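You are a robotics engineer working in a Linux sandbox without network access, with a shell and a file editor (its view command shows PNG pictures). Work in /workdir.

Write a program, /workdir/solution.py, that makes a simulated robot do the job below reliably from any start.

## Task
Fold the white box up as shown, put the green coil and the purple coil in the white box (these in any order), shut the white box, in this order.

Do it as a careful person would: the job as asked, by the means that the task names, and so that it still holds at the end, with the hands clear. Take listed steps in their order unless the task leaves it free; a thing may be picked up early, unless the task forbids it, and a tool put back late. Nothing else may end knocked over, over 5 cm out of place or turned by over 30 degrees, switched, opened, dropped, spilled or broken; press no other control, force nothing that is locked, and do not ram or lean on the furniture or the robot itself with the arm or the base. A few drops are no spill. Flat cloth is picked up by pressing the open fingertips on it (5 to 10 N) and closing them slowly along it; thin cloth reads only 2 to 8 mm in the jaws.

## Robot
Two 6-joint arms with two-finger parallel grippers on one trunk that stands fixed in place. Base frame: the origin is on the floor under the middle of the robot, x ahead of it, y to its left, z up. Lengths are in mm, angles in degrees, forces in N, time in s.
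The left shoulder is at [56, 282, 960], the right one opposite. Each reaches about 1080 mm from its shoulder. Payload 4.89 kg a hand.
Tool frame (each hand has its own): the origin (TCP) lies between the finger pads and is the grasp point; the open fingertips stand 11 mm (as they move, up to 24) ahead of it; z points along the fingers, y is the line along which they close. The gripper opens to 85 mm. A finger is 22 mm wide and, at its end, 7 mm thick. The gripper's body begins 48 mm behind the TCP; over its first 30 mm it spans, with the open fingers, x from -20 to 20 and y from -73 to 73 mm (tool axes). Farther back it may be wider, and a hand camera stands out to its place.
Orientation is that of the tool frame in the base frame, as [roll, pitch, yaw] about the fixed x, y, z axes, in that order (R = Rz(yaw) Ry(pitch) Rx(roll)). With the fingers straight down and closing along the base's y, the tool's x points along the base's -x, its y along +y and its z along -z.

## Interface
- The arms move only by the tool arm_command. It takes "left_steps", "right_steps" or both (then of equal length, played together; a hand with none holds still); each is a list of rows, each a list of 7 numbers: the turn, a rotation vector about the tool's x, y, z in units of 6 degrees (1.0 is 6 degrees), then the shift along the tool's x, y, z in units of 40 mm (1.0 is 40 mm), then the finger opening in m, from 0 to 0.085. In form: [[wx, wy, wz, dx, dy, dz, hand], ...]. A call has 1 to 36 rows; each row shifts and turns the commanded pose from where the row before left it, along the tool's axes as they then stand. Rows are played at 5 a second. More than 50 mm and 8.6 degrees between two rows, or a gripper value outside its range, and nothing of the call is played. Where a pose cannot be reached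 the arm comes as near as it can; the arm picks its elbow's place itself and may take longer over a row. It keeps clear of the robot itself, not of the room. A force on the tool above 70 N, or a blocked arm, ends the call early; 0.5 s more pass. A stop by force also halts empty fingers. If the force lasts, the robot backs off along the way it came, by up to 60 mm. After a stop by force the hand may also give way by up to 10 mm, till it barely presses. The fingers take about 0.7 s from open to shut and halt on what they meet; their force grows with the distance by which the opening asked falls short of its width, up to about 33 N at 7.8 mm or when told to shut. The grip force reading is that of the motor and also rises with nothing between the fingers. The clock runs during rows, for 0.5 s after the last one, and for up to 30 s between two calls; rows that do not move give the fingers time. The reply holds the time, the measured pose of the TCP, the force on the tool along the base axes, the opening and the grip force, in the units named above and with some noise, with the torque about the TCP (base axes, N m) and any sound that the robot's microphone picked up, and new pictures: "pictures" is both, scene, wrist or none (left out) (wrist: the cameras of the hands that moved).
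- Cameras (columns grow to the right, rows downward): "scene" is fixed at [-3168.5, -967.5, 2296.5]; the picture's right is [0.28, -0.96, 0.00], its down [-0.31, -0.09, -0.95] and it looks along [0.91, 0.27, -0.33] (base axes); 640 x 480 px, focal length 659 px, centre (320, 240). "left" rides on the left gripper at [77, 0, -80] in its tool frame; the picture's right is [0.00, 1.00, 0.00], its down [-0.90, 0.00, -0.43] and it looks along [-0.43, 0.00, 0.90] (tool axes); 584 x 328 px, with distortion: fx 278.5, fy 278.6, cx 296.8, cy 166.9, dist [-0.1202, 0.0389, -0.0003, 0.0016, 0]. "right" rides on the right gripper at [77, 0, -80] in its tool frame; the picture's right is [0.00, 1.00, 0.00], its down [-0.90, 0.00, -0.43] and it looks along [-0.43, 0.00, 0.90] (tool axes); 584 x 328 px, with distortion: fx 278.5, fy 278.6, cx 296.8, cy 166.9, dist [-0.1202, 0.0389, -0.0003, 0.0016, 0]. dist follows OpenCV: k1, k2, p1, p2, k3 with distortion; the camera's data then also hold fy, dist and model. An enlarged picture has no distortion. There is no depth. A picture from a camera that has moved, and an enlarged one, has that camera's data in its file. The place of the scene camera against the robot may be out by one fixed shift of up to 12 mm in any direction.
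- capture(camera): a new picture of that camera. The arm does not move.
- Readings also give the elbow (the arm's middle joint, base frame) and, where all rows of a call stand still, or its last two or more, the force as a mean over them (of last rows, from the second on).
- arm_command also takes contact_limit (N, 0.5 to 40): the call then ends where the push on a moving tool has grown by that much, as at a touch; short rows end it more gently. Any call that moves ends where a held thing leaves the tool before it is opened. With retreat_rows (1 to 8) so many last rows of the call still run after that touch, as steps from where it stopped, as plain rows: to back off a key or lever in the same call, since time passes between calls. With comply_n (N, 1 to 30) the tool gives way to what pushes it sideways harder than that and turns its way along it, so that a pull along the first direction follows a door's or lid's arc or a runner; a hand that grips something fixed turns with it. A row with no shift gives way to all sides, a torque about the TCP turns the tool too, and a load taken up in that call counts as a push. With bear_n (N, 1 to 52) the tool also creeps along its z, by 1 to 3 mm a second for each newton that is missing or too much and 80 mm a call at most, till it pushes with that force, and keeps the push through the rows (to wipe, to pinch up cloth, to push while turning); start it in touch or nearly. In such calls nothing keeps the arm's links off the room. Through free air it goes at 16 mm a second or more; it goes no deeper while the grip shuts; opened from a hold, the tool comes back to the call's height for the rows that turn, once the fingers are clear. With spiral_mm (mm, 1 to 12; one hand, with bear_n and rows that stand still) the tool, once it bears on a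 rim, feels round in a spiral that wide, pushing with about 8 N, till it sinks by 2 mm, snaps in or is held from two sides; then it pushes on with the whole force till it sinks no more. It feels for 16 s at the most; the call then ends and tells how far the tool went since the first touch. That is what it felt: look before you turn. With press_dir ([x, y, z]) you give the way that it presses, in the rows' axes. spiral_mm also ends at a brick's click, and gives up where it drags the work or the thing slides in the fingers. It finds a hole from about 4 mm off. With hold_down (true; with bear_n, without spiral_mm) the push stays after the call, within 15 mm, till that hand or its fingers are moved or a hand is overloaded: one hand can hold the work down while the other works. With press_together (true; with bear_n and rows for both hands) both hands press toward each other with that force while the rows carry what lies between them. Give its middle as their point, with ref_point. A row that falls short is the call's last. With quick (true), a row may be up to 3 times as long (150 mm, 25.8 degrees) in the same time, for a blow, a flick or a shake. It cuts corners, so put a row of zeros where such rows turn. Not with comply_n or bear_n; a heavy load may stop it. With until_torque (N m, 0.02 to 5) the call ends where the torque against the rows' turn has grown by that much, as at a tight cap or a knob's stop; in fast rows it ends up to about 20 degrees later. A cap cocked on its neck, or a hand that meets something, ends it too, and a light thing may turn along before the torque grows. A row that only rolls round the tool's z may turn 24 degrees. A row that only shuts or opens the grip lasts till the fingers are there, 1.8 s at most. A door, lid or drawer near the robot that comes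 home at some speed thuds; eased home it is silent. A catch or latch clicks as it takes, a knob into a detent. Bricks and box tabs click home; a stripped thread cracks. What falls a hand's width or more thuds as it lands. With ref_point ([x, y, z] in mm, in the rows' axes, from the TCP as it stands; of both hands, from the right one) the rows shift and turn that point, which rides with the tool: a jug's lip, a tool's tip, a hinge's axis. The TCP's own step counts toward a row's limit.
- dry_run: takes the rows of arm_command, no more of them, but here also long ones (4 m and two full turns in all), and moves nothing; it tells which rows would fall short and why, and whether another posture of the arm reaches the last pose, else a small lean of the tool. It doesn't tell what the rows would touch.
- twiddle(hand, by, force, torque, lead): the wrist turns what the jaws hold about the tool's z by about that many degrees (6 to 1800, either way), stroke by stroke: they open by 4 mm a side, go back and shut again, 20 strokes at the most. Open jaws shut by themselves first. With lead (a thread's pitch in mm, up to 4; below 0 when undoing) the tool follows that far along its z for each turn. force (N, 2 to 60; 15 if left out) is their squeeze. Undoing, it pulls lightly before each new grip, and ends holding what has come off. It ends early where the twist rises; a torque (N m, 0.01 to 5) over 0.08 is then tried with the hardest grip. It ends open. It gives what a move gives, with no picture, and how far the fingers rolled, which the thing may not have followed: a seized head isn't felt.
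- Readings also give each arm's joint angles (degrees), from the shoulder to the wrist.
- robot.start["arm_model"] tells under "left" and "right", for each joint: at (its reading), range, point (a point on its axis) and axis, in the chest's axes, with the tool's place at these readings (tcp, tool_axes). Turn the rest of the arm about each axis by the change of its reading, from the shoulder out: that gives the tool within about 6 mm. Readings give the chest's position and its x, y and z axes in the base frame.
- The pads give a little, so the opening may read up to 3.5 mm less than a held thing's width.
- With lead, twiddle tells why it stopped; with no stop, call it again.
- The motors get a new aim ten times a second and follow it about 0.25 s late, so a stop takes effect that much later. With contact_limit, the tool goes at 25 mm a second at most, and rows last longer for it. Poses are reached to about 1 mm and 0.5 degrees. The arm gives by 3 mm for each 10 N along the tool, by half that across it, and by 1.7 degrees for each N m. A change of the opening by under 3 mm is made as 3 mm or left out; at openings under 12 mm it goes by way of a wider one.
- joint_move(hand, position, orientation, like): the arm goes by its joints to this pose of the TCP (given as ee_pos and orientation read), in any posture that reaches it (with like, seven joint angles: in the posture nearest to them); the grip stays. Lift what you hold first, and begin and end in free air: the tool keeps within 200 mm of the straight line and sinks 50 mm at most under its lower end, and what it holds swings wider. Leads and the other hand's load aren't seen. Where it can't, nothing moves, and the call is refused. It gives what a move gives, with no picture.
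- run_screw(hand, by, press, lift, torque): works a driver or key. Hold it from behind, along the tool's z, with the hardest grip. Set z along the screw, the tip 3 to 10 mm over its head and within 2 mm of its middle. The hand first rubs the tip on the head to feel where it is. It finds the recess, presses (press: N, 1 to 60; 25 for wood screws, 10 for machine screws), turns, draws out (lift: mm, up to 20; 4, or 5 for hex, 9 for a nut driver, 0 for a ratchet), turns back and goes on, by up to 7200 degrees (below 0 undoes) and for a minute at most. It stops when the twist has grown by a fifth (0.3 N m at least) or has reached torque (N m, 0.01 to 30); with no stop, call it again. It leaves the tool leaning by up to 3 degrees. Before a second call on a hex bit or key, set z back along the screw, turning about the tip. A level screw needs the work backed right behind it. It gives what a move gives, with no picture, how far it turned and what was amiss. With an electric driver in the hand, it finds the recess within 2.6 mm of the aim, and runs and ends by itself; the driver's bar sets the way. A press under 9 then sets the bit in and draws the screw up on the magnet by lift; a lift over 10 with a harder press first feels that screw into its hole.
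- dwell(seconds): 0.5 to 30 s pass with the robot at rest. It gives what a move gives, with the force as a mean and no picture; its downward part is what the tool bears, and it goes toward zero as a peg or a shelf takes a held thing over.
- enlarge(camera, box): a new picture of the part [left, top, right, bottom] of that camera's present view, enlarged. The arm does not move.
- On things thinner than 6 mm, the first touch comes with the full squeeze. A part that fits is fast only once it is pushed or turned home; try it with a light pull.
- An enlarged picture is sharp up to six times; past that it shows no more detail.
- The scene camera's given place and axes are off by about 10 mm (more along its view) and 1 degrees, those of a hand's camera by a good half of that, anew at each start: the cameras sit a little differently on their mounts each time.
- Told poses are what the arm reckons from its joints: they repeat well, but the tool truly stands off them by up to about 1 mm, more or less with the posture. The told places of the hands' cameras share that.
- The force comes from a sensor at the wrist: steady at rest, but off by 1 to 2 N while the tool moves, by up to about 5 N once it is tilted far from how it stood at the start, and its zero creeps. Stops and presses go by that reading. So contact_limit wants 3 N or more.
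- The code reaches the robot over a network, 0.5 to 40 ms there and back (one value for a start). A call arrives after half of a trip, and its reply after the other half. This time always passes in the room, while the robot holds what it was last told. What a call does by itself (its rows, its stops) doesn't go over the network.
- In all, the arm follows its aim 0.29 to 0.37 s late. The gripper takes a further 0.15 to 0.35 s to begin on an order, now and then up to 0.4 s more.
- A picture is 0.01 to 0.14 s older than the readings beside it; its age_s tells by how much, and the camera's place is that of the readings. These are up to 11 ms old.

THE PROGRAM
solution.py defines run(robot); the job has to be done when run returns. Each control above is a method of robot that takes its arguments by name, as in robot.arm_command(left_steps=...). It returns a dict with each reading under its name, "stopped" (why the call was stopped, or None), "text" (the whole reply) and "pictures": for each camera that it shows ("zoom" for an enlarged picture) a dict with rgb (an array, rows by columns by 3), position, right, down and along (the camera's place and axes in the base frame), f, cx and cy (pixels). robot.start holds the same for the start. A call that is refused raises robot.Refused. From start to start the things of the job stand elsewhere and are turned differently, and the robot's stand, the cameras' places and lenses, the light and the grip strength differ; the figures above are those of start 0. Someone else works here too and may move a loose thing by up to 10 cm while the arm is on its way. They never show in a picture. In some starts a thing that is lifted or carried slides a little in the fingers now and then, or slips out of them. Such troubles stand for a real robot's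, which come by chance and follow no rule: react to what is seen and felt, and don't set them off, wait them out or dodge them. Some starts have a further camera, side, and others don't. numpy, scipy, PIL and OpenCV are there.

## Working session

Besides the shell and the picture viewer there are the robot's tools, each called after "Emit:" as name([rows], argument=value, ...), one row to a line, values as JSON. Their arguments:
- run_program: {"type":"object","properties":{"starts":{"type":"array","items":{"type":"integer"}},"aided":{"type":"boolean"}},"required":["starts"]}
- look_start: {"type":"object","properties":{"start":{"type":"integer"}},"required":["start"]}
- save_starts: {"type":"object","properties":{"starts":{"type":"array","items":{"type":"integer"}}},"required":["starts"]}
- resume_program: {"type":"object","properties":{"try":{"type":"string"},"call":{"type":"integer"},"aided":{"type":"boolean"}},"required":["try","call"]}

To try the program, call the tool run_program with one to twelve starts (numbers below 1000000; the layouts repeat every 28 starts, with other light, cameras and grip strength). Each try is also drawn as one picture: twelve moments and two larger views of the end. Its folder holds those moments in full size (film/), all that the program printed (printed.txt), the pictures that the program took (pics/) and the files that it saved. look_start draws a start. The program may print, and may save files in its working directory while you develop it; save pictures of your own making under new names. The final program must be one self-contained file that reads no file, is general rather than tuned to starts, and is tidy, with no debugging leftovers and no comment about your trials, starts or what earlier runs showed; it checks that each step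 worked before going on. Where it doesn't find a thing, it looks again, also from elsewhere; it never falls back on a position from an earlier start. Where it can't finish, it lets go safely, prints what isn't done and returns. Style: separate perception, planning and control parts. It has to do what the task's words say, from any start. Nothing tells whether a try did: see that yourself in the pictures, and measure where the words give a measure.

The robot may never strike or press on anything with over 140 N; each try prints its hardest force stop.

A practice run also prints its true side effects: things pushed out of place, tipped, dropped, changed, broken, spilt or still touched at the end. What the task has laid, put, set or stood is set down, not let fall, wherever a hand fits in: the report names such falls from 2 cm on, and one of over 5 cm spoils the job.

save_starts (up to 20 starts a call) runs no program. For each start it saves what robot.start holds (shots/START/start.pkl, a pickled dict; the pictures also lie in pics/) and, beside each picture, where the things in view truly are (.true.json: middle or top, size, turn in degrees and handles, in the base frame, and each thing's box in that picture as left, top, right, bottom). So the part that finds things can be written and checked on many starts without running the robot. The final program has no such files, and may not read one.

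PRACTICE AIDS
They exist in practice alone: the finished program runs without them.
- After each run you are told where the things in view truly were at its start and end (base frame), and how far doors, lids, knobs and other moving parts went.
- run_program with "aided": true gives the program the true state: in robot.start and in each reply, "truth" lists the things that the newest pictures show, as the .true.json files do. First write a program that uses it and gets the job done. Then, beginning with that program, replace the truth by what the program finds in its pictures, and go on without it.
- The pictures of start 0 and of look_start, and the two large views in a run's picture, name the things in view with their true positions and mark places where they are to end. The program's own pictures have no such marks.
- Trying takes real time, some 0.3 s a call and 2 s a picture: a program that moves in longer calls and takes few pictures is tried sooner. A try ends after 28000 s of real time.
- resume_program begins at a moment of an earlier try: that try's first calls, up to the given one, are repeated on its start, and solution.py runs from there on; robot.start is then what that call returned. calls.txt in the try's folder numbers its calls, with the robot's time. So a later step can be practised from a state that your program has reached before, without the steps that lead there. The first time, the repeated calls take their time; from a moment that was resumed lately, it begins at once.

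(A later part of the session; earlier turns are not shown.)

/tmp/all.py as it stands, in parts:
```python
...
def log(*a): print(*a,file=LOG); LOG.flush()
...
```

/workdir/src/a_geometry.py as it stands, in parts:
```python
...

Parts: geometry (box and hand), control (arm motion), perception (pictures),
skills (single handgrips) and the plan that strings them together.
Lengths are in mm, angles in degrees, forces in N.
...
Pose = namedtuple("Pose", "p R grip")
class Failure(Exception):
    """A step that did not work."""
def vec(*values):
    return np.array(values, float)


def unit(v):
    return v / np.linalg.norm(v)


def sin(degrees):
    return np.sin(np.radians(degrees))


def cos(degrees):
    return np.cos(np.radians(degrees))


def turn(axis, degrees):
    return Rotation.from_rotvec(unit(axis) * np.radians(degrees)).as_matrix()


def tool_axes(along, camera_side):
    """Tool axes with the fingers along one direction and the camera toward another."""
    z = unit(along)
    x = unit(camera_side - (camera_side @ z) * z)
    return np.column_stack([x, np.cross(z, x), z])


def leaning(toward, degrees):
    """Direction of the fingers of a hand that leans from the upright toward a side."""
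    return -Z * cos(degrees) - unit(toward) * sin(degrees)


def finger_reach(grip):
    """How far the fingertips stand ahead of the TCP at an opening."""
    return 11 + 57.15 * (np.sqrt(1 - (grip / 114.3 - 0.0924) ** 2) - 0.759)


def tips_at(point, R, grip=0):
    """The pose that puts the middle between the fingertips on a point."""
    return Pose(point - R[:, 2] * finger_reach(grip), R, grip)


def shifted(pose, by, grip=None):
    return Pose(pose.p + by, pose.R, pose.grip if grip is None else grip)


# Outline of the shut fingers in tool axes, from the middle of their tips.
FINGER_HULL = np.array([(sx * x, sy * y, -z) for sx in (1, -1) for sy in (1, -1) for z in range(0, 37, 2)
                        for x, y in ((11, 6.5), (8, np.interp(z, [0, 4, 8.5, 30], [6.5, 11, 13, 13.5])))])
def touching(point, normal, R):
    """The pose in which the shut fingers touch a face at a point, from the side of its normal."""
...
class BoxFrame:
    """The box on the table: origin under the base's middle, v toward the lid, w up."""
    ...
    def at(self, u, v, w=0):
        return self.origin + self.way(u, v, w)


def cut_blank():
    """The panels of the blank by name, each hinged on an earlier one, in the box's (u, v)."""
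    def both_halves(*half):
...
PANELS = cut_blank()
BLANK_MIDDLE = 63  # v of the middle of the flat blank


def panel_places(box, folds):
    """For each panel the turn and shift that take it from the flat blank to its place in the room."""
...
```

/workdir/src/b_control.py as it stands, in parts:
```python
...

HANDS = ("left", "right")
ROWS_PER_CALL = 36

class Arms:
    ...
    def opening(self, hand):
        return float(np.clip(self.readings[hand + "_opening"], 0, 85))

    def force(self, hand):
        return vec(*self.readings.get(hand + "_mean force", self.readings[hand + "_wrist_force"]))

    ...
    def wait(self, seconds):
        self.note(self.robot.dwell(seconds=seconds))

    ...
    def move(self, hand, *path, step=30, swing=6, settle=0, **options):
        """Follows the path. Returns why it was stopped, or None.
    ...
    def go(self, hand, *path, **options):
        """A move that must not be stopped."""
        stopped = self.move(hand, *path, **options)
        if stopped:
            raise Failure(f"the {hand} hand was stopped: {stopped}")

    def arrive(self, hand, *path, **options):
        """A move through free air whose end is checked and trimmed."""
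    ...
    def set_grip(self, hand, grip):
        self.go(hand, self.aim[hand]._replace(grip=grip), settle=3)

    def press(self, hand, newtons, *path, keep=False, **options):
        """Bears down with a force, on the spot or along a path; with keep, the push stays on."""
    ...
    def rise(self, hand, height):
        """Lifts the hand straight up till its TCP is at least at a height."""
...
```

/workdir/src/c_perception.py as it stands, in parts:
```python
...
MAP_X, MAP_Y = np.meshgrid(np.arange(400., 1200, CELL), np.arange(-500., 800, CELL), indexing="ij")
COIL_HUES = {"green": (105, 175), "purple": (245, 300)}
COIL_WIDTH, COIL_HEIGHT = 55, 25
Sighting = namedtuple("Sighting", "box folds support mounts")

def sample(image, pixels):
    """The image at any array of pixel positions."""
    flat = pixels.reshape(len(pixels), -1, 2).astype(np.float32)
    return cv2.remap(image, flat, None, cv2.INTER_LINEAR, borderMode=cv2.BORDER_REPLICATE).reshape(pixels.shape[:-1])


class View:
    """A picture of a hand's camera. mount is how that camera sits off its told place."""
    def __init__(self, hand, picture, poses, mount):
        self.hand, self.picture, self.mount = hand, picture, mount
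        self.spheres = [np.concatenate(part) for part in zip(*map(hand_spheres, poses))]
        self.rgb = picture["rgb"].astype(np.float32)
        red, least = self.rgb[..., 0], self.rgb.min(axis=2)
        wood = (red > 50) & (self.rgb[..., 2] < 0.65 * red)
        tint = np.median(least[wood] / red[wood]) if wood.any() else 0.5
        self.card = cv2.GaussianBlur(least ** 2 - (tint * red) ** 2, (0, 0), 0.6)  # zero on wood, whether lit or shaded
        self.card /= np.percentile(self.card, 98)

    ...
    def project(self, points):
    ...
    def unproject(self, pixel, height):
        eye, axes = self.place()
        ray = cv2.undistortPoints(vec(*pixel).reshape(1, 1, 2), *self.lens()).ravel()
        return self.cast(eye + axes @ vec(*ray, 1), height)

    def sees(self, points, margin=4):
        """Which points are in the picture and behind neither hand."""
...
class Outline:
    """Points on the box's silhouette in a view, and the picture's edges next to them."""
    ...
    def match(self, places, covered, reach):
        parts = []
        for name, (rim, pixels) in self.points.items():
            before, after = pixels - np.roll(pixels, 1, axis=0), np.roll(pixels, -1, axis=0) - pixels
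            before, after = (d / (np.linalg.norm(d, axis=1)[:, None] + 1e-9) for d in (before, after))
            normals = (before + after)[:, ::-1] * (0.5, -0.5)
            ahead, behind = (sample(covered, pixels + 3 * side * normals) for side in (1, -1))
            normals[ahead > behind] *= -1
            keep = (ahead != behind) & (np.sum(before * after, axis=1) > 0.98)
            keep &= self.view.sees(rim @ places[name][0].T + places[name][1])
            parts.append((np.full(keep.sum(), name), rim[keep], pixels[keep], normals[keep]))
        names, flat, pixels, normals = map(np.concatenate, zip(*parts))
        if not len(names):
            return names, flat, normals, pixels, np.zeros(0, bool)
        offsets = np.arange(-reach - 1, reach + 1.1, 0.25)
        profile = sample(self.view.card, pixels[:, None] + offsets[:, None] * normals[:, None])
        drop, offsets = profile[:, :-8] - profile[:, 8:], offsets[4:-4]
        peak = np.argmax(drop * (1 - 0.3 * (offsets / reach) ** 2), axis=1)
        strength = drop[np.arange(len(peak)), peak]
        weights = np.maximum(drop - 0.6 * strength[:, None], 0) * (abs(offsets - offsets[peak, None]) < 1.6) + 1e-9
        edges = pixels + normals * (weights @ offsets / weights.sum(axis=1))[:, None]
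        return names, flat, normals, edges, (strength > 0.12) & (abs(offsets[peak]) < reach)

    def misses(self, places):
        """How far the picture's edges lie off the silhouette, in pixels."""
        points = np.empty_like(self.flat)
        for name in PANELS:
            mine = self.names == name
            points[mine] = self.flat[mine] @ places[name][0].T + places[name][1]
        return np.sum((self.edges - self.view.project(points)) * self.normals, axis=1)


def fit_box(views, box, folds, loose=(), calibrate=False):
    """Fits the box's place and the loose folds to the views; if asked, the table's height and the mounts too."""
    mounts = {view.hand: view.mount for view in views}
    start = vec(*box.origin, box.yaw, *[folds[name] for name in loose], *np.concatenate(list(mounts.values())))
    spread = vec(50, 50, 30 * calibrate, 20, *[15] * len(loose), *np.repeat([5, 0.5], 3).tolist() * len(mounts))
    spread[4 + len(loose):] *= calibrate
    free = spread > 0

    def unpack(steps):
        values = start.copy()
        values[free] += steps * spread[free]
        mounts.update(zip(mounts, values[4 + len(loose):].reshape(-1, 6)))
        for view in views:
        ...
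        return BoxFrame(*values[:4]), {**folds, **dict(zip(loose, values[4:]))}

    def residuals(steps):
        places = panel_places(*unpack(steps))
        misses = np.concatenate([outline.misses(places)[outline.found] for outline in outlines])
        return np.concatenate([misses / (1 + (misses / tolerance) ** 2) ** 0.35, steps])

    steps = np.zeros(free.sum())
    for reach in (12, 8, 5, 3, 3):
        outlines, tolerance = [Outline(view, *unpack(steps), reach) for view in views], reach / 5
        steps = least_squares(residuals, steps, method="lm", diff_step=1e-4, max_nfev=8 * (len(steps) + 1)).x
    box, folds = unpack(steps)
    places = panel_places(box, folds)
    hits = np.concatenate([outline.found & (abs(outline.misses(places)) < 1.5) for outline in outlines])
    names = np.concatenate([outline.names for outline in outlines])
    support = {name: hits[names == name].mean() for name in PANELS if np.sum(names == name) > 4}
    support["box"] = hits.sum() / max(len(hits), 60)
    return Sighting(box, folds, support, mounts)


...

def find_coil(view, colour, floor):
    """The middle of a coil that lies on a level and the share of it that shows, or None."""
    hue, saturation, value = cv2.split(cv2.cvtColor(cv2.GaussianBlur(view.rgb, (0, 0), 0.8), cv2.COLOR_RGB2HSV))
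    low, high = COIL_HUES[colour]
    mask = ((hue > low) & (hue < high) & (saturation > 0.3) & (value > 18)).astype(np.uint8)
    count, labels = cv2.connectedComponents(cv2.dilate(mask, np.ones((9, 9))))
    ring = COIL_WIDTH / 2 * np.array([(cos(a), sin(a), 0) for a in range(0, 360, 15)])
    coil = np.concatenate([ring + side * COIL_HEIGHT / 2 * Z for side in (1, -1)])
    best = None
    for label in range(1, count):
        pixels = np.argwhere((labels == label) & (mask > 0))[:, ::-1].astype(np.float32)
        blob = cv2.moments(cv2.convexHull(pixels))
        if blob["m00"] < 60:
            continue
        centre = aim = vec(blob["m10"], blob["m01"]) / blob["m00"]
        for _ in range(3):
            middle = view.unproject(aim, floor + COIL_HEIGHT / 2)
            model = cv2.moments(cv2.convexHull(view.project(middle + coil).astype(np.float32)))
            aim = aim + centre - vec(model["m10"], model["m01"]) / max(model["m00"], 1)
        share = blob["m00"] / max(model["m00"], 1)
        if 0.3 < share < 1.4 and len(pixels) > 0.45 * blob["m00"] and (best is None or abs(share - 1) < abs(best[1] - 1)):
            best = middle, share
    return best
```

```bash
cd /workdir && cp -r src old/src_v1 && git mv 2>/dev/null; mv src/d_skills.py src/e_skills.py
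python3 - <<'E'
import re
p='src/a_geometry.py'; s=open(p).read()
s=s.replace('''Parts: geometry (box and hand), control (arm motion), perception (pictures),
skills (single handgrips) and the plan that strings them together.''','''Parts: geometry (box and hand), control (arm motion), perception (pictures), planning
(where things go), skills (single handgrips) and the job that strings them together.''')
s=s.replace('''def finger_reach(grip):''','''def level_distance(a, b):
    return np.linalg.norm((a - b)[:2])


HANDS = ("left", "right")
ARM_BASES = {"left": vec(60, 420, 0), "right": vec(60, -420, 0)}
DOWN = tool_axes(-Z, -X)


def finger_reach(grip):''')
s=s.replace('''        return self.origin + self.way(u, v, w)
''','''        return self.origin + self.way(u, v, w)

    def local(self, point):
        return (point - self.origin) @ self.axes
''')
s=s.replace('''BLANK_MIDDLE = 63  # v of the middle of the flat blank
''','''BLANK_MIDDLE = 63  # v of the middle of the flat blank
SIGNS = {"near": -1, "far": 1, "front": -1, "back": 1}
COIL_WIDTH, COIL_HEIGHT = 55, 25
''')
open(p,'w').write(s)
p='src/b_control.py'; s=open(p).read()
s=s.replace('HANDS = ("left", "right")\n','')
open(p,'w').write(s)
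p='src/c_perception.py'; s=open(p).read()
s=s.replace('''COIL_HUES = {"green": (105, 175), "purple": (245, 300)}
COIL_WIDTH, COIL_HEIGHT = 55, 25
''','''COIL_HUES = {"green": (70, 180), "purple": (245, 345)}
EDGE_GLOW = 0.3  # pixels by which white card looks larger than it is
''')
s=s.replace('''        wood = (red > 50) & (self.rgb[..., 2] < 0.65 * red)
        tint = np.median(least[wood] / red[wood]) if wood.any() else 0.5
        self.card = cv2.GaussianBlur(least ** 2 - (tint * red) ** 2, (0, 0), 0.6)  # zero on wood, whether lit or shaded
''','''        self.wood = (red > 50) & (self.rgb[..., 2] < 0.7 * red)
        tint = np.median(least[self.wood] / red[self.wood]) if self.wood.any() else 0.5
        self.card = cv2.GaussianBlur(least - tint * red, (0, 0), 0.6)  # zero on wood, whether lit or shaded
''')
s=s.replace('''(weights @ offsets / weights.sum(axis=1))[:, None]''','''(weights @ offsets / weights.sum(axis=1) - EDGE_GLOW)[:, None]''')
s=s.replace('''*np.repeat([5, 0.5], 3).tolist() * len(mounts))''','''*[5, 5, 15, 0.7, 0.7, 0.7] * len(mounts))''')
s=s.replace("for reach in (12, 8, 5, 3, 3):","for reach in (20, 12, 6, 3, 3) if calibrate else (10, 6, 3, 3):")
s=s.replace('''    hits = np.concatenate([outline.found & (abs(outline.misses(places)) < 1.5) for outline in outlines])
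    names = np.concatenate([outline.names for outline in outlines])
    support = {name: hits[names == name].mean() for name in PANELS if np.sum(names == name) > 4}
    support["box"] = hits.sum() / max(len(hits), 60)
    return Sighting(box, folds, support, mounts)
''','''    hits = np.concatenate([outline.hits(places) for outline in outlines])
    return Sighting(box, folds, hits.sum() / max(len(hits), 50), mounts)


def search_fold(view, box, folds, name):
    """The rough angle of one fold; of angles that look alike, the one nearest to what is expected."""
    def score(angle):
        trial = {**folds, name: angle}
        hits = Outline(view, box, trial, 3).hits(panel_places(box, trial), 2.5)
        return 0.3 * hits.sum() - np.sum(~hits) - 0.04 * abs(angle - folds[name])

    return max(range(0, 125, 5), key=score)
''')
s=s.replace('''        return np.sum((self.edges - self.view.project(points)) * self.normals, axis=1)
''','''        return np.sum((self.edges - self.view.project(points)) * self.normals, axis=1)

    def hits(self, places, tolerance=1.5):
        return self.found & (abs(self.misses(places)) < tolerance)
''')
a=s.index('def find_coil')
s=s[:a]+'''def is_bare_table(views, point, radius):
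    """Whether a view shows nothing but table round a point."""
    patch = point + np.array([(r * cos(a), r * sin(a), 0) for r in (radius / 2, radius) for a in range(0, 360, 30)])
    return any(view.sees(patch).all() and sample(view.wood.astype(np.float32), view.project(patch)).mean() > 0.9
               for view in views)


def find_coil(view, colour, floor):
    """The point on a level on which the coil of a colour lies, or None."""
    hue, saturation, value = cv2.split(cv2.cvtColor(cv2.GaussianBlur(view.rgb, (0, 0), 0.8), cv2.COLOR_RGB2HSV))
    low, high = COIL_HUES[colour]
    mask = ((hue > low) & (hue < high) & (saturation > 0.22) & (value > 12)).astype(np.uint8)
    count, labels = cv2.connectedComponents(cv2.morphologyEx(mask, cv2.MORPH_OPEN, np.ones((3, 3))))
    coil = np.array([(25 * cos(a), 25 * sin(a), w) for a in range(0, 360, 15) for w in (15, COIL_HEIGHT)])
    found = []
    for label in range(1, count):
        pixels = np.argwhere(labels == label)[:, ::-1].astype(np.float32)
        blob = cv2.moments(cv2.convexHull(pixels))
        if blob["m00"] < 60 or len(pixels) < 0.4 * blob["m00"]:
            continue
        centre = aim = vec(blob["m10"], blob["m01"]) / blob["m00"]
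        for _ in range(4):
            place = view.unproject(aim, floor)
            model = cv2.moments(cv2.convexHull(view.project(place + coil).astype(np.float32)))
            aim = aim + centre - vec(model["m10"], model["m01"]) / max(model["m00"], 1)
        share = blob["m00"] / max(model["m00"], 1)
        if 0.4 < share < 1.7:
            found.append((abs(np.log(share)), place))
    return min(found, key=lambda each: each[0])[1] if found else None


class Eyes:
    """Points the hands' cameras and takes their pictures."""

    CAMERA, SIGHT = vec(77, 0, -80), vec(-sin(18), 0, cos(18))  # in tool axes; the sight clears the fingers

    def __init__(self, arms):
        self.arms = arms
        self.mounts = {hand: np.zeros(6) for hand in HANDS}

    def take(self, hand):
        picture = self.arms.robot.capture(camera=hand)["pictures"][hand]
        return View(hand, picture, [self.arms.pose(each) for each in HANDS], self.mounts[hand])

    def look(self, hand, target, yaw=0, tilt=0, distance=360):
        """A view of a target, from nearer to the arm's base where the wanted viewpoint is too far out."""
        R = turn(Z, yaw) @ turn(Y, tilt) @ DOWN
        eye = target - distance * R @ self.SIGHT
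        outward = (eye - ARM_BASES[hand]) * (1, 1, 0)
        eye -= unit(outward) * max(0, np.linalg.norm(outward) - 720)
        R = Rotation.from_rotvec(np.cross(R @ self.SIGHT, unit(target - eye))).as_matrix() @ R
        pose = Pose(eye - R @ self.CAMERA, R, 85)
        self.arms.rise(hand, min(pose.p[2], target[2] + 240))
        self.arms.go(hand, pose, settle=2)
        return self.take(hand)
'''
open(p,'w').write(s)
E
cat > src/d_planning.py <<'E'

# ---------------------------------------------------------------- planning

UPRIGHT_REACH = 905  # from an arm's base, with the fingers straight down at the table


def working_place(edge, height):
    """Where both arms reach all round the box while its near panels jut over the table's edge."""
    y = 100
    edge_x = edge[0] + edge[1] * y
    return BoxFrame(np.clip(720, edge_x + 55, edge_x + 90), y, height, 0)


def is_at(box, goal, distance, angle):
    return level_distance(box.origin, goal.origin) < distance and abs(box.yaw - goal.yaw) < angle


def drag_route(box, goal, edge):
    """The box's places on its way to a goal. A large turn is made at the table's edge, where there is room."""
    start, end = box.at(0, BLANK_MIDDLE), goal.at(0, BLANK_MIDDLE)
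    yaw = box.yaw - 360 if box.yaw > 120 else box.yaw
    stations = [vec(*start, yaw), vec(*end, goal.yaw)]
    if abs(yaw) > 60:
        pivot = vec(edge[0] + edge[1] * end[1] + 55, *end[1:])
        stations[1:1] = vec(*pivot, yaw), vec(*pivot, goal.yaw)
    route = []
    for a, b in zip(stations, stations[1:]):
        for *middle, angle in np.linspace(a, b, 2 + int(level_distance(a, b) / 20 + abs(a[3] - b[3]) / 5)):
            route.append(BoxFrame(*(middle - turn(Z, angle) @ (BLANK_MIDDLE * Y)), angle))
    return route


def in_the_way(point, route, extra=0):
    """Whether a coil there is swept by the blank on its route, or by the hands at work at its end."""
    def near(box, margin):
        u, v, _ = box.local(point)
        return abs(u) < 128 + margin and abs(v - BLANK_MIDDLE) < 250 + margin

    return any(near(box, 50 + extra) for box in route) or near(route[-1], 85 + extra)


def spot_aside(coil, others, hand, route, edge, is_bare):
    """The nearest free spot to which a hand can bring a coil and where the right hand can take it from above."""
    spots = [vec(edge[0] + x, y, coil[2]) for x in range(50, 301, 15) for y in range(-215, 100, 15)]
    for spot in sorted(spots, key=lambda each: level_distance(each, coil)):
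        if (all(level_distance(spot, ARM_BASES[each]) < UPRIGHT_REACH - 15 for each in (hand, "right"))
                and all(level_distance(spot, other) > 110 for other in others)
                and not in_the_way(spot, route, 10)
                and (level_distance(spot, coil) < 80 or is_bare(spot))):
            return spot
    raise Failure("there is no free spot for a coil")


def coil_grasp(coil, others, box, walls):
    """The hand and tool axes with which to take a coil, and by how much the hand has to lean to reach it."""
    def lean_needed(hand):
        distance = level_distance(coil, ARM_BASES[hand])
        return next((lean for lean in (0, 10, 20, 30, 40)
                     if distance < UPRIGHT_REACH + 242 * sin(lean) - 100 * (1 - cos(lean))), 45 + distance / 1e4)

    hand = "right" if lean_needed("right") <= lean_needed("left") + 10 else "left"
    lean, inward = int(lean_needed(hand)), (ARM_BASES[hand] - coil) * (1, 1, 0)
    if lean:
        return hand, tool_axes(leaning(inward, lean), inward), lean

    def room(yaw):
        """The gap between the open fingers and what is nearest to them, as far as it matters."""
        fingers = [coil + side * 49 * turn(Z, yaw) @ Y for side in (1, -1)]
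        gaps = [level_distance(finger, other) - COIL_WIDTH / 2 for finger in fingers for other in others]
        gaps += [abs(abs(box.local(finger)[:2]).max() - 74) - 5 for finger in fingers if walls]
        return min([25, *gaps])

    return hand, turn(Z, max((0, 30, -30, 60, -60, 90, -90), key=room)) @ DOWN, 0


def place_in_box(box, others):
    """The place on the box's floor that is farthest from what is in it already."""
    places = [box.at(u, 3, 3) for u in (32, -32)]
    return max(places, key=lambda place: min([200, *[level_distance(place, other) for other in others]]))


def is_in_box(box, coil):
    return abs(box.local(coil)[:2]).max() < 55
E
cat > src/e_skills.py <<'E'

# ------------------------------------------------------------------ skills

CLEAR = 120  # TCP height over the table at which a hand passes over the open box
ASIDE = {"left": vec(560, 450, 0), "right": vec(560, -270, 0)}


class Hands:
    """Moves that all handgrips share. self.box is where the box was last seen."""

    def __init__(self, arms):
        self.arms, self.box = arms, None

    def lift_clear(self, hand, height=CLEAR):
        self.arms.rise(hand, self.box.origin[2] + height)

    def park(self, hand):
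        pose = Pose(ASIDE[hand] + (self.box.origin[2] + 260) * Z, DOWN, 85)
        if level_distance(self.arms.pose(hand).p, pose.p) > 5:
            self.lift_clear(hand, 230)
            self.arms.go(hand, pose)

    def come_down(self, hand, pose, height=CLEAR):
        """Crosses over at a safe height and comes straight down to a pose, feeling for anything in the way."""
        arms, table = self.arms, self.box.origin[2]
        self.lift_clear(hand, height)
        above = shifted(pose, max(0, table + height - pose.p[2]) * Z)
        arms.arrive(hand, shifted(above, max(0, arms.aim[hand].p[2] - above.p[2]) * Z), above)
        arms.go(hand, pose, contact_limit=12)

    def hold_down(self, hand, u, v):
        """Pins the card to the table with the shut fingers, leaning out of the other hand's way."""
        side = self.box.V if hand == "left" else -self.box.V
        self.come_down(hand, tips_at(self.box.at(u, v, 14), tool_axes(leaning(side, 32), side - Z)))
        self.arms.press(hand, 35, keep=True)

    def drag(self, hand, route):
        """Slides the box along a route with the open fingertips on its base."""
        yaws = np.unwrap([box.yaw for box in route], period=360)
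        poses = [tips_at(box.at(0, 5, 9), turn(Z, yaw - yaws.mean()) @ DOWN, 85) for box, yaw in zip(route, yaws)]
        self.come_down(hand, poses[0])
        self.arms.press(hand, 14)
        sink = (self.arms.aim[hand].p - poses[0].p) * Z
        self.arms.press(hand, 14, *[shifted(pose, sink) for pose in poses], step=8, swing=2)
        self.lift_clear(hand)

    def lift_edge(self, hand, hinge, outward, length, R, on_table):
        """Presses the shut fingers' side on a flat panel's edge and swings it up by friction.

        Returns the hinge as the touch has placed it and the height of the fingertips.
        """
        arms, beside = self.arms, self.beside(hinge, outward, R)
        self.come_down(hand, beside(length + 8, 6))
        if on_table:
            arms.move(hand, beside(length + 8, -6), contact_limit=4, step=1.5)
        else:
            arms.go(hand, beside(length + 8, -3), settle=2)
        zero = arms.force(hand) @ outward
        if not arms.move(hand, shifted(arms.aim[hand], -20 * outward), contact_limit=4, step=2):
            raise Failure("no card edge where one should be")
        sag = 0.45 * (outward @ X) + 0.1  # a push along x also makes the arm give upward
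        for _ in range(4):
            missing = 14 - (arms.force(hand) @ outward - zero)
            if missing < 2:
                break
            arms.go(hand, shifted(arms.aim[hand], -missing / 2.6 * (outward + sag * Z)), step=2.5, settle=2)
        start, edge = arms.aim[hand], arms.pose(hand).p
        radius = length - (edge - start.p) @ outward - 1
        arms.go(hand, *[shifted(start, outward * (radius * cos(a) - radius - 1) + Z * radius * sin(a))
                        for a in range(4, 49, 4)])
        return hinge + outward * ((edge - beside(length, 0).p) @ outward), arms.aim[hand].p[2] - beside(0, 0).p[2]

    @staticmethod
    def beside(hinge, outward, R):
        """Poses of the upright shut fingers, by the gap from a hinge to their side and the height of their tips."""
        return lambda gap, height: tips_at(hinge + outward * (gap + 11) + height * Z, R)

    def fold(self, hand, hinge, outward, length, angle, R, now=0, on_table=True):
        """Folds a panel over from the angle at which it stands now, and lets the crease set."""
        arms, lever = self.arms, length - 10
        if now < 30:
            hinge, lowest = self.lift_edge(hand, hinge, outward, length, R, on_table)
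        else:
            lowest = length * sin(min(now, 62)) - 12
            self.come_down(hand, self.beside(hinge, outward, R)(length + 8, lowest))
        beside = self.beside(hinge, outward, R)

        def pushing(a):
            if a <= 90:
                return beside(length * cos(a) + 1.5 * sin(a), max(lowest, length * sin(a) - 8.5))
            return beside(lever * cos(a) + 1.5 * sin(a), 1.5 + lever * sin(a) - 1.5 * cos(a))

        arms.go(hand, *map(pushing, np.linspace(62, angle, 14)))
        arms.wait(8)
        arms.go(hand, *map(pushing, np.linspace(angle, 70, 8)))
        self.lift_clear(hand)

    def clamp_pose(self, grip):
        """The jaws astride the finished front wall, with the hand leaning toward the robot."""
        box = self.box
        return tips_at(box.at(-28, -73.1, 33), tool_axes(leaning(-box.U, 50), -box.U - Z))._replace(grip=grip)

    def clamp_front(self):
        self.come_down("right", self.clamp_pose(30))
        self.arms.set_grip("right", 0)
        if not 6 < self.arms.opening("right") < 13:
            raise Failure("the front wall is not in the jaws")

    def unclamp_front(self):
        arms = self.arms
        arms.set_grip("right", 30)
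        arms.go("right", shifted(arms.aim["right"], -70 * arms.aim["right"].R[:, 2]))


class TraySkills(Hands):
    """Handgrips that make the tray."""

    def fold_side(self, which, angle, now):
        box, a = self.box, SIGNS[which]
        self.fold("left", box.at(a * 76.5, 35), a * box.U, 51, angle, DOWN, now, on_table=a > 0)

    def fold_ear(self, hand, which, end, side, angle):
        """Sweeps an ear of a side that stands at an angle round into the box."""
        box, a, b = self.box, SIGNS[which], SIGNS[end]
        up, inward = box.way(a * cos(side), 0, sin(side)), box.way(-a * sin(side), 0, cos(side))

        def pushing(ear):
            along, normal = b * box.V * cos(ear) + inward * sin(ear), b * box.V * sin(ear) - inward * cos(ear)
            R = tool_axes(-Z - normal * np.interp(ear, [60, 120], [0, 0.14]), -box.U)
            thickness = 1.5 - (FINGER_HULL @ R.T @ normal).min()
            return tips_at(box.at(a * 76.5, b * 73.2, 1.5) + 13 * up + 42 * along + thickness * normal, R)

        self.come_down(hand, pushing(-45))
        self.arms.go(hand, *map(pushing, np.linspace(-45, angle, 22)), settle=2)
        self.arms.go(hand, *map(pushing, np.linspace(angle, 60, 10)))
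        self.lift_clear(hand)

    def on_inner_wall(self, wall, roll, along):
        """A point on the inner wall's outer face and its normal, by the front wall's angle and the roll over its top."""
        way = lambda a: self.box.way(0, -cos(a), sin(a))
        normal = way(wall + roll - 90)
        return (self.box.at(0, -76.5, 1.5) + 51.2 * way(wall) + 6.8 * way(wall + roll / 2)
                + along * way(wall + roll) + 1.5 * normal), normal

    def raise_front(self, hand):
        """Creases the front wall and the inner wall so that they stay up far enough to get behind them."""
        arms, box = self.arms, self.box
        R = tool_axes(-Z, -box.V)
        self.lift_edge(hand, box.at(0, -131.2), -box.V, 51.5, R, on_table=True)

        def pushing(wall, roll):
            if wall + roll < 90:
                point = self.on_inner_wall(wall, roll, 48.1)[0] - 12 * Z
            else:
                point = self.on_inner_wall(wall, roll, 36)[0]
            return tips_at(point - 11 * box.V, R)

        arms.go(hand, *[pushing(wall, 46) for wall in range(8, 93, 6)], pushing(92, 53), pushing(92, 60), settle=3)
        arms.go(hand, *[pushing(*angles) for angles in np.linspace((92, 60), (25, 10), 12)])

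    def hold_back_ears(self, hand):
        """Holds the box by the tops of its back ears, and draws these together to stand the sides upright."""
        arms, box = self.arms, self.box
        self.come_down(hand, tips_at(box.at(0, 76, 64), tool_axes(-Z, box.V), 85))
        arms.press(hand, 8)
        arms.press(hand, 20, arms.aim[hand]._replace(grip=74), settle=8, keep=True)

    def rolling(self, wall, roll, grip=None):
        """The inner finger against the inner wall while the outer finger backs the front wall."""
        box = self.box
        lean = min(35, (180 - roll) / 2)
        R, inward = tool_axes(leaning(-box.V, lean), -box.U), box.way(0, cos(lean), sin(lean))
        point, normal = self.on_inner_wall(wall, roll, np.interp(roll, [90, 150], [35, 32]))
        tip = point - min((inward * y - R[:, 2] * z for y, z in FINGER_SIDE), key=lambda corner: corner @ normal)
        grip = grip or (box.local(tip)[1] + 78) / cos(lean)
        return tips_at(tip - inward * grip / 2, R, grip)

    def roll_front(self, hand):
        """Stands the front wall up and rolls the inner wall over the front ears, till both are between the jaws."""
        arms, wide = self.arms, self.rolling(90, 90).grip
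        start = self.rolling(26, 5, wide)
        self.come_down(hand, shifted(start, -60 * start.R[:, 2]))
        arms.go(hand, *[self.rolling(*angles, wide) for angles in np.linspace((26, 5), (90, 30), 12)],
                *[self.rolling(90, roll, wide) for roll in range(35, 91, 5)], settle=2)
        for rolls in (range(94, 131, 4), range(134, 151, 4), range(153, 166, 3), range(168, 177, 2)):
            arms.go(hand, *[self.rolling(90, roll) for roll in rolls], settle=2)

    def bear_on_top(self, hand, newtons):
        """Pushes the hand down till it bears with a force or something clicks."""
        arms = self.arms
        for _ in range(12):
            missing = newtons - arms.force(hand)[2]
            if missing < 2 or "click" in arms.sounds:
                return
            if arms.move(hand, shifted(arms.aim[hand], -min(missing / 2.3, 6) * Z), step=3, settle=2):
                return

    def lock_front(self):
        """Drives the inner wall's tabs home: the right jaws bring them over their slots, the left hand presses."""
        arms, box = self.arms, self.box
        arms.go("right", self.clamp_pose(13), settle=2)
        self.lift_clear("left")
        arms.sounds = ""
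        for u in (22, 8, 35):
            self.come_down("left", tips_at(box.at(u, -69, 64), tool_axes(-Z, box.V)), 100)
            self.bear_on_top("left", 35)
            arms.set_grip("right", 0)
            arms.set_grip("right", 14)
            self.bear_on_top("left", 64)
            arms.set_grip("right", 0)
            self.lift_clear("left", 100)
            if "click" in arms.sounds:
                return
            arms.set_grip("right", 13)
        raise Failure("the tabs did not click home")


class LidSkills(Hands):
    """Handgrips on the lid."""

    def fold_flap(self, angle, now):
        box = self.box
        self.fold("left", box.at(0, 270.5), box.V, 42.5, angle, tool_axes(-Z, box.V), now)

    def fold_wing(self, which, angle, now):
        box, a = self.box, SIGNS[which]
        self.fold("left", box.at(a * 72, 222), a * box.U, 43, angle, DOWN, now, on_table=a > 0)

    def on_lid(self, wall, lid, along, inward, u=0):
        """A point on the lid when the back wall and the lid are folded by these angles."""
        box = self.box
        way = lambda a: box.way(0, cos(a), sin(a))
        return box.at(u, 76.5, 1.5) + 51.2 * way(wall) + along * way(wall + lid) + inward * way(wall + lid + 90)

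    def raise_lid(self, hand):
        """Stands the back wall and the lid up by the far wing and lets the crease set."""
        arms, box = self.arms, self.box

        def holding(wall, grip=0, back=0):
            lengthwise, inward = box.way(0, cos(wall), sin(wall)), box.way(0, -sin(wall), cos(wall))
            wing = inward * cos(7) - box.U * sin(7)
            R = tool_axes(-wing * cos(50) - lengthwise * sin(50), lengthwise)
            return Pose(self.on_lid(wall, 0, 85, 0, 72) + 22 * wing - R[:, 2] * (12 + back), R, grip)

        self.come_down(hand, holding(0, 26, 50))
        arms.go(hand, holding(0, 26), contact_limit=12)
        arms.set_grip(hand, 0)
        arms.go(hand, *map(holding, np.linspace(6, 90, 15)))
        arms.wait(6)
        arms.go(hand, *map(holding, np.linspace(84, 48, 7)))
        arms.set_grip(hand, 26)
        arms.go(hand, holding(48, 26, 70))

    def behind_lid(self, point, lean, grip=0):
        """The hand leaning back, with the tip of its front finger's pad on a point."""
        box = self.box
        R = tool_axes(leaning(box.V, lean), -box.U)
        return tips_at(point + grip / 2 * box.way(0, cos(lean), -sin(lean)), R, grip)

    def pushing_lid(self, wall, lid, along, grip=0, lean=25):
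        """The front finger against the outside of the lid, or against its free end while it leans far back."""
        slope = 180 - wall - lid - lean
        if slope > 90:
            R = self.behind_lid(self.box.origin, lean).R
            back = self.box.way(0, cos(lean), -sin(lean))
            return self.behind_lid(self.on_lid(wall, lid, 143, 0) + (143 - along) * R[:, 2] + 14.5 * back, lean)
        bulge = max(y * sin(slope) - z * cos(slope) for y, z in FINGER_SIDE)
        return self.behind_lid(self.on_lid(wall, lid, along, -1.5 - bulge), lean, grip)

    def straddling(self, lid):
        """The open hand with one fingertip behind the back wall and the other on the lid."""
        slope, grip = 90 - lid, np.interp(lid, [52, 70, 90], [80, 74, 68])
        lean = slope + np.degrees(np.arcsin((1.5 - 2.5 * sin(slope) + 14 * cos(slope)) / grip))
        return self.behind_lid(self.box.at(0, 79, 38.7) - grip * self.box.way(0, cos(lean), -sin(lean)), lean, grip)

    def in_front(self, point):
        """The shut fingers, leaning forward, against a point from the front."""
        return touching(point, -self.box.V, tool_axes(leaning(-self.box.V, 55), -self.box.U))

    def on_flap(self, lid, flap):
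        along, outward = (self.box.way(0, cos(90 + lid + a), sin(90 + lid + a)) for a in (flap, flap - 90))
        return self.in_front(self.on_lid(90, lid, 143, 0) + 26 * along + 1.5 * outward)

    def bring_lid_over(self):
        """Pushes the lid up and over the clamped tray, and ends astride the lid and the back wall."""
        arms, stations = self.arms, [(28, 0), (60, 3), (85, 8), (90, 35), (90, 52)]
        self.come_down("left", self.pushing_lid(*stations[0], 124), 210)
        arms.go("left", *[self.pushing_lid(*angles, 124) for a, b in zip(stations, stations[1:])
                          for angles in np.linspace(a, b, 6)[1:]], settle=2)
        arms.go("left", self.pushing_lid(90, 52, 67), step=10)
        arms.go("left", *[self.pushing_lid(90, 52, 67, grip) for grip in range(8, 81, 8)], settle=3)
        arms.go("left", self.pushing_lid(90, 52, 68, 80, 38), self.straddling(52), self.straddling(54), settle=2)

    def tuck_flap(self):
        """The left hand lowers the lid while the right hand steers the flap in behind the front wall."""
        arms, box = self.arms, self.box
        front = lambda v, w: self.in_front(box.at(0, v, w))
        arms.go("right", shifted(arms.aim["right"], -100 * box.V))
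        arms.arrive("right", front(-115, 28))
        arms.go("right", front(-78, 28), step=6, settle=2)
        arms.go("left", *map(self.straddling, (58, 64, 70)), settle=2)
        arms.go("right", front(-100, 28), front(-100, 85), self.on_flap(70, 55))
        arms.go("right", *[self.on_flap(70, flap) for flap in range(62, 111, 6)], settle=2)
        arms.go("right", self.on_flap(73, 113), settle=2)
        for lid in (76, 83):
            arms.go("left", self.straddling(lid), settle=2)
        arms.go("right", front(-100, 70), front(-160, 70))
        for lid in (86, 90, 91):
            arms.go("left", self.straddling(lid), settle=2)
        arms.wait(6)
        arms.go("left", shifted(arms.aim["left"], 15 * Z + 3 * box.V), step=4)


class CoilSkills(Hands):
    """Handgrips on a coil. Its place is the point of the floor under its middle."""

    CARRY = 66  # height at which a coil passes over the walls

    @staticmethod
    def around(place, R, grip=85):
        """The hand with the lowest corner of its pads just above the floor when they are shut on the coil."""
        lowest = (finger_reach(COIL_WIDTH) * R[2, 2] - 11 * abs(R[2, 0])) * Z
        ahead = 8 * R[:, 2] * (1, 1, 0)
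        return Pose(place + 3 * Z - lowest - ahead, R, grip)

    def hover_over(self, hand, place, R):
        self.come_down(hand, shifted(self.around(place, R), 105 * Z), 130)

    def holds_coil(self, hand):
        return self.arms.opening(hand) > 0.6 * COIL_WIDTH

    def pick_coil(self, hand, place, R):
        arms, pose = self.arms, self.around(place, R)
        arms.go(hand, shifted(pose, 60 * Z), settle=1)
        arms.go(hand, pose, contact_limit=8)
        arms.set_grip(hand, 0)
        if not self.holds_coil(hand):
            raise Failure("the jaws shut on nothing")

    def carry_coil(self, hand, place, R):
        """Brings the held coil to a place and sets it down there by touch."""
        arms, pose = self.arms, self.around(place, R, 0)
        height = self.box.origin[2] + self.CARRY - place[2]
        arms.go(hand, shifted(arms.aim[hand], (pose.p[2] + height - arms.aim[hand].p[2]) * Z))
        if self.holds_coil(hand):
            arms.go(hand, shifted(pose, height * Z), settle=1)
        if self.holds_coil(hand):
            arms.move(hand, shifted(pose, -6 * Z), contact_limit=5, step=5)
        if not self.holds_coil(hand):
            raise Failure("the coil slipped out of the jaws")
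        if arms.pose(hand).p[2] > pose.p[2] + 18:
            raise Failure("the coil came down on something")
        arms.set_grip(hand, 70)
        self.lift_clear(hand, 130)


class Skills(TraySkills, LidSkills, CoilSkills):
    """All handgrips."""
E
python3 - <<'E'
p='/workdir/src/a_geometry.py'; s=open(p).read()
s=s.replace('''# Outline of the shut fingers in tool axes, from the middle of their tips.
''','''# A finger's outline seen along the tool's x, as (out from its pad, back from its tip).
FINGER_SIDE = ((0, 0), (6.5, 0), (11, 4), (13, 8.5))
# Outline of the shut fingers in tool axes, from the middle of their tips.
''')
open(p,'w').write(s)
E
python3 -c "import numpy,scipy,cv2;print(numpy.__version__,scipy.__version__,cv2.__version__)"; cat runs/049_start2/calls.txt | sed -n '1,3p;255,262p' | cut -c1-120
```

```text
2.3.5 1.16.1 4.12.0
1 0.0 s capture
2 1.6 s arm_command
3 5.1 s arm_command
255 450.6 s arm_command
256 450.6 s capture
257 455.7 s arm_command
258 455.8 s capture
259 455.8 s capture
260 457.9 s arm_command
261 457.9 s capture
262 461.3 s arm_command
```

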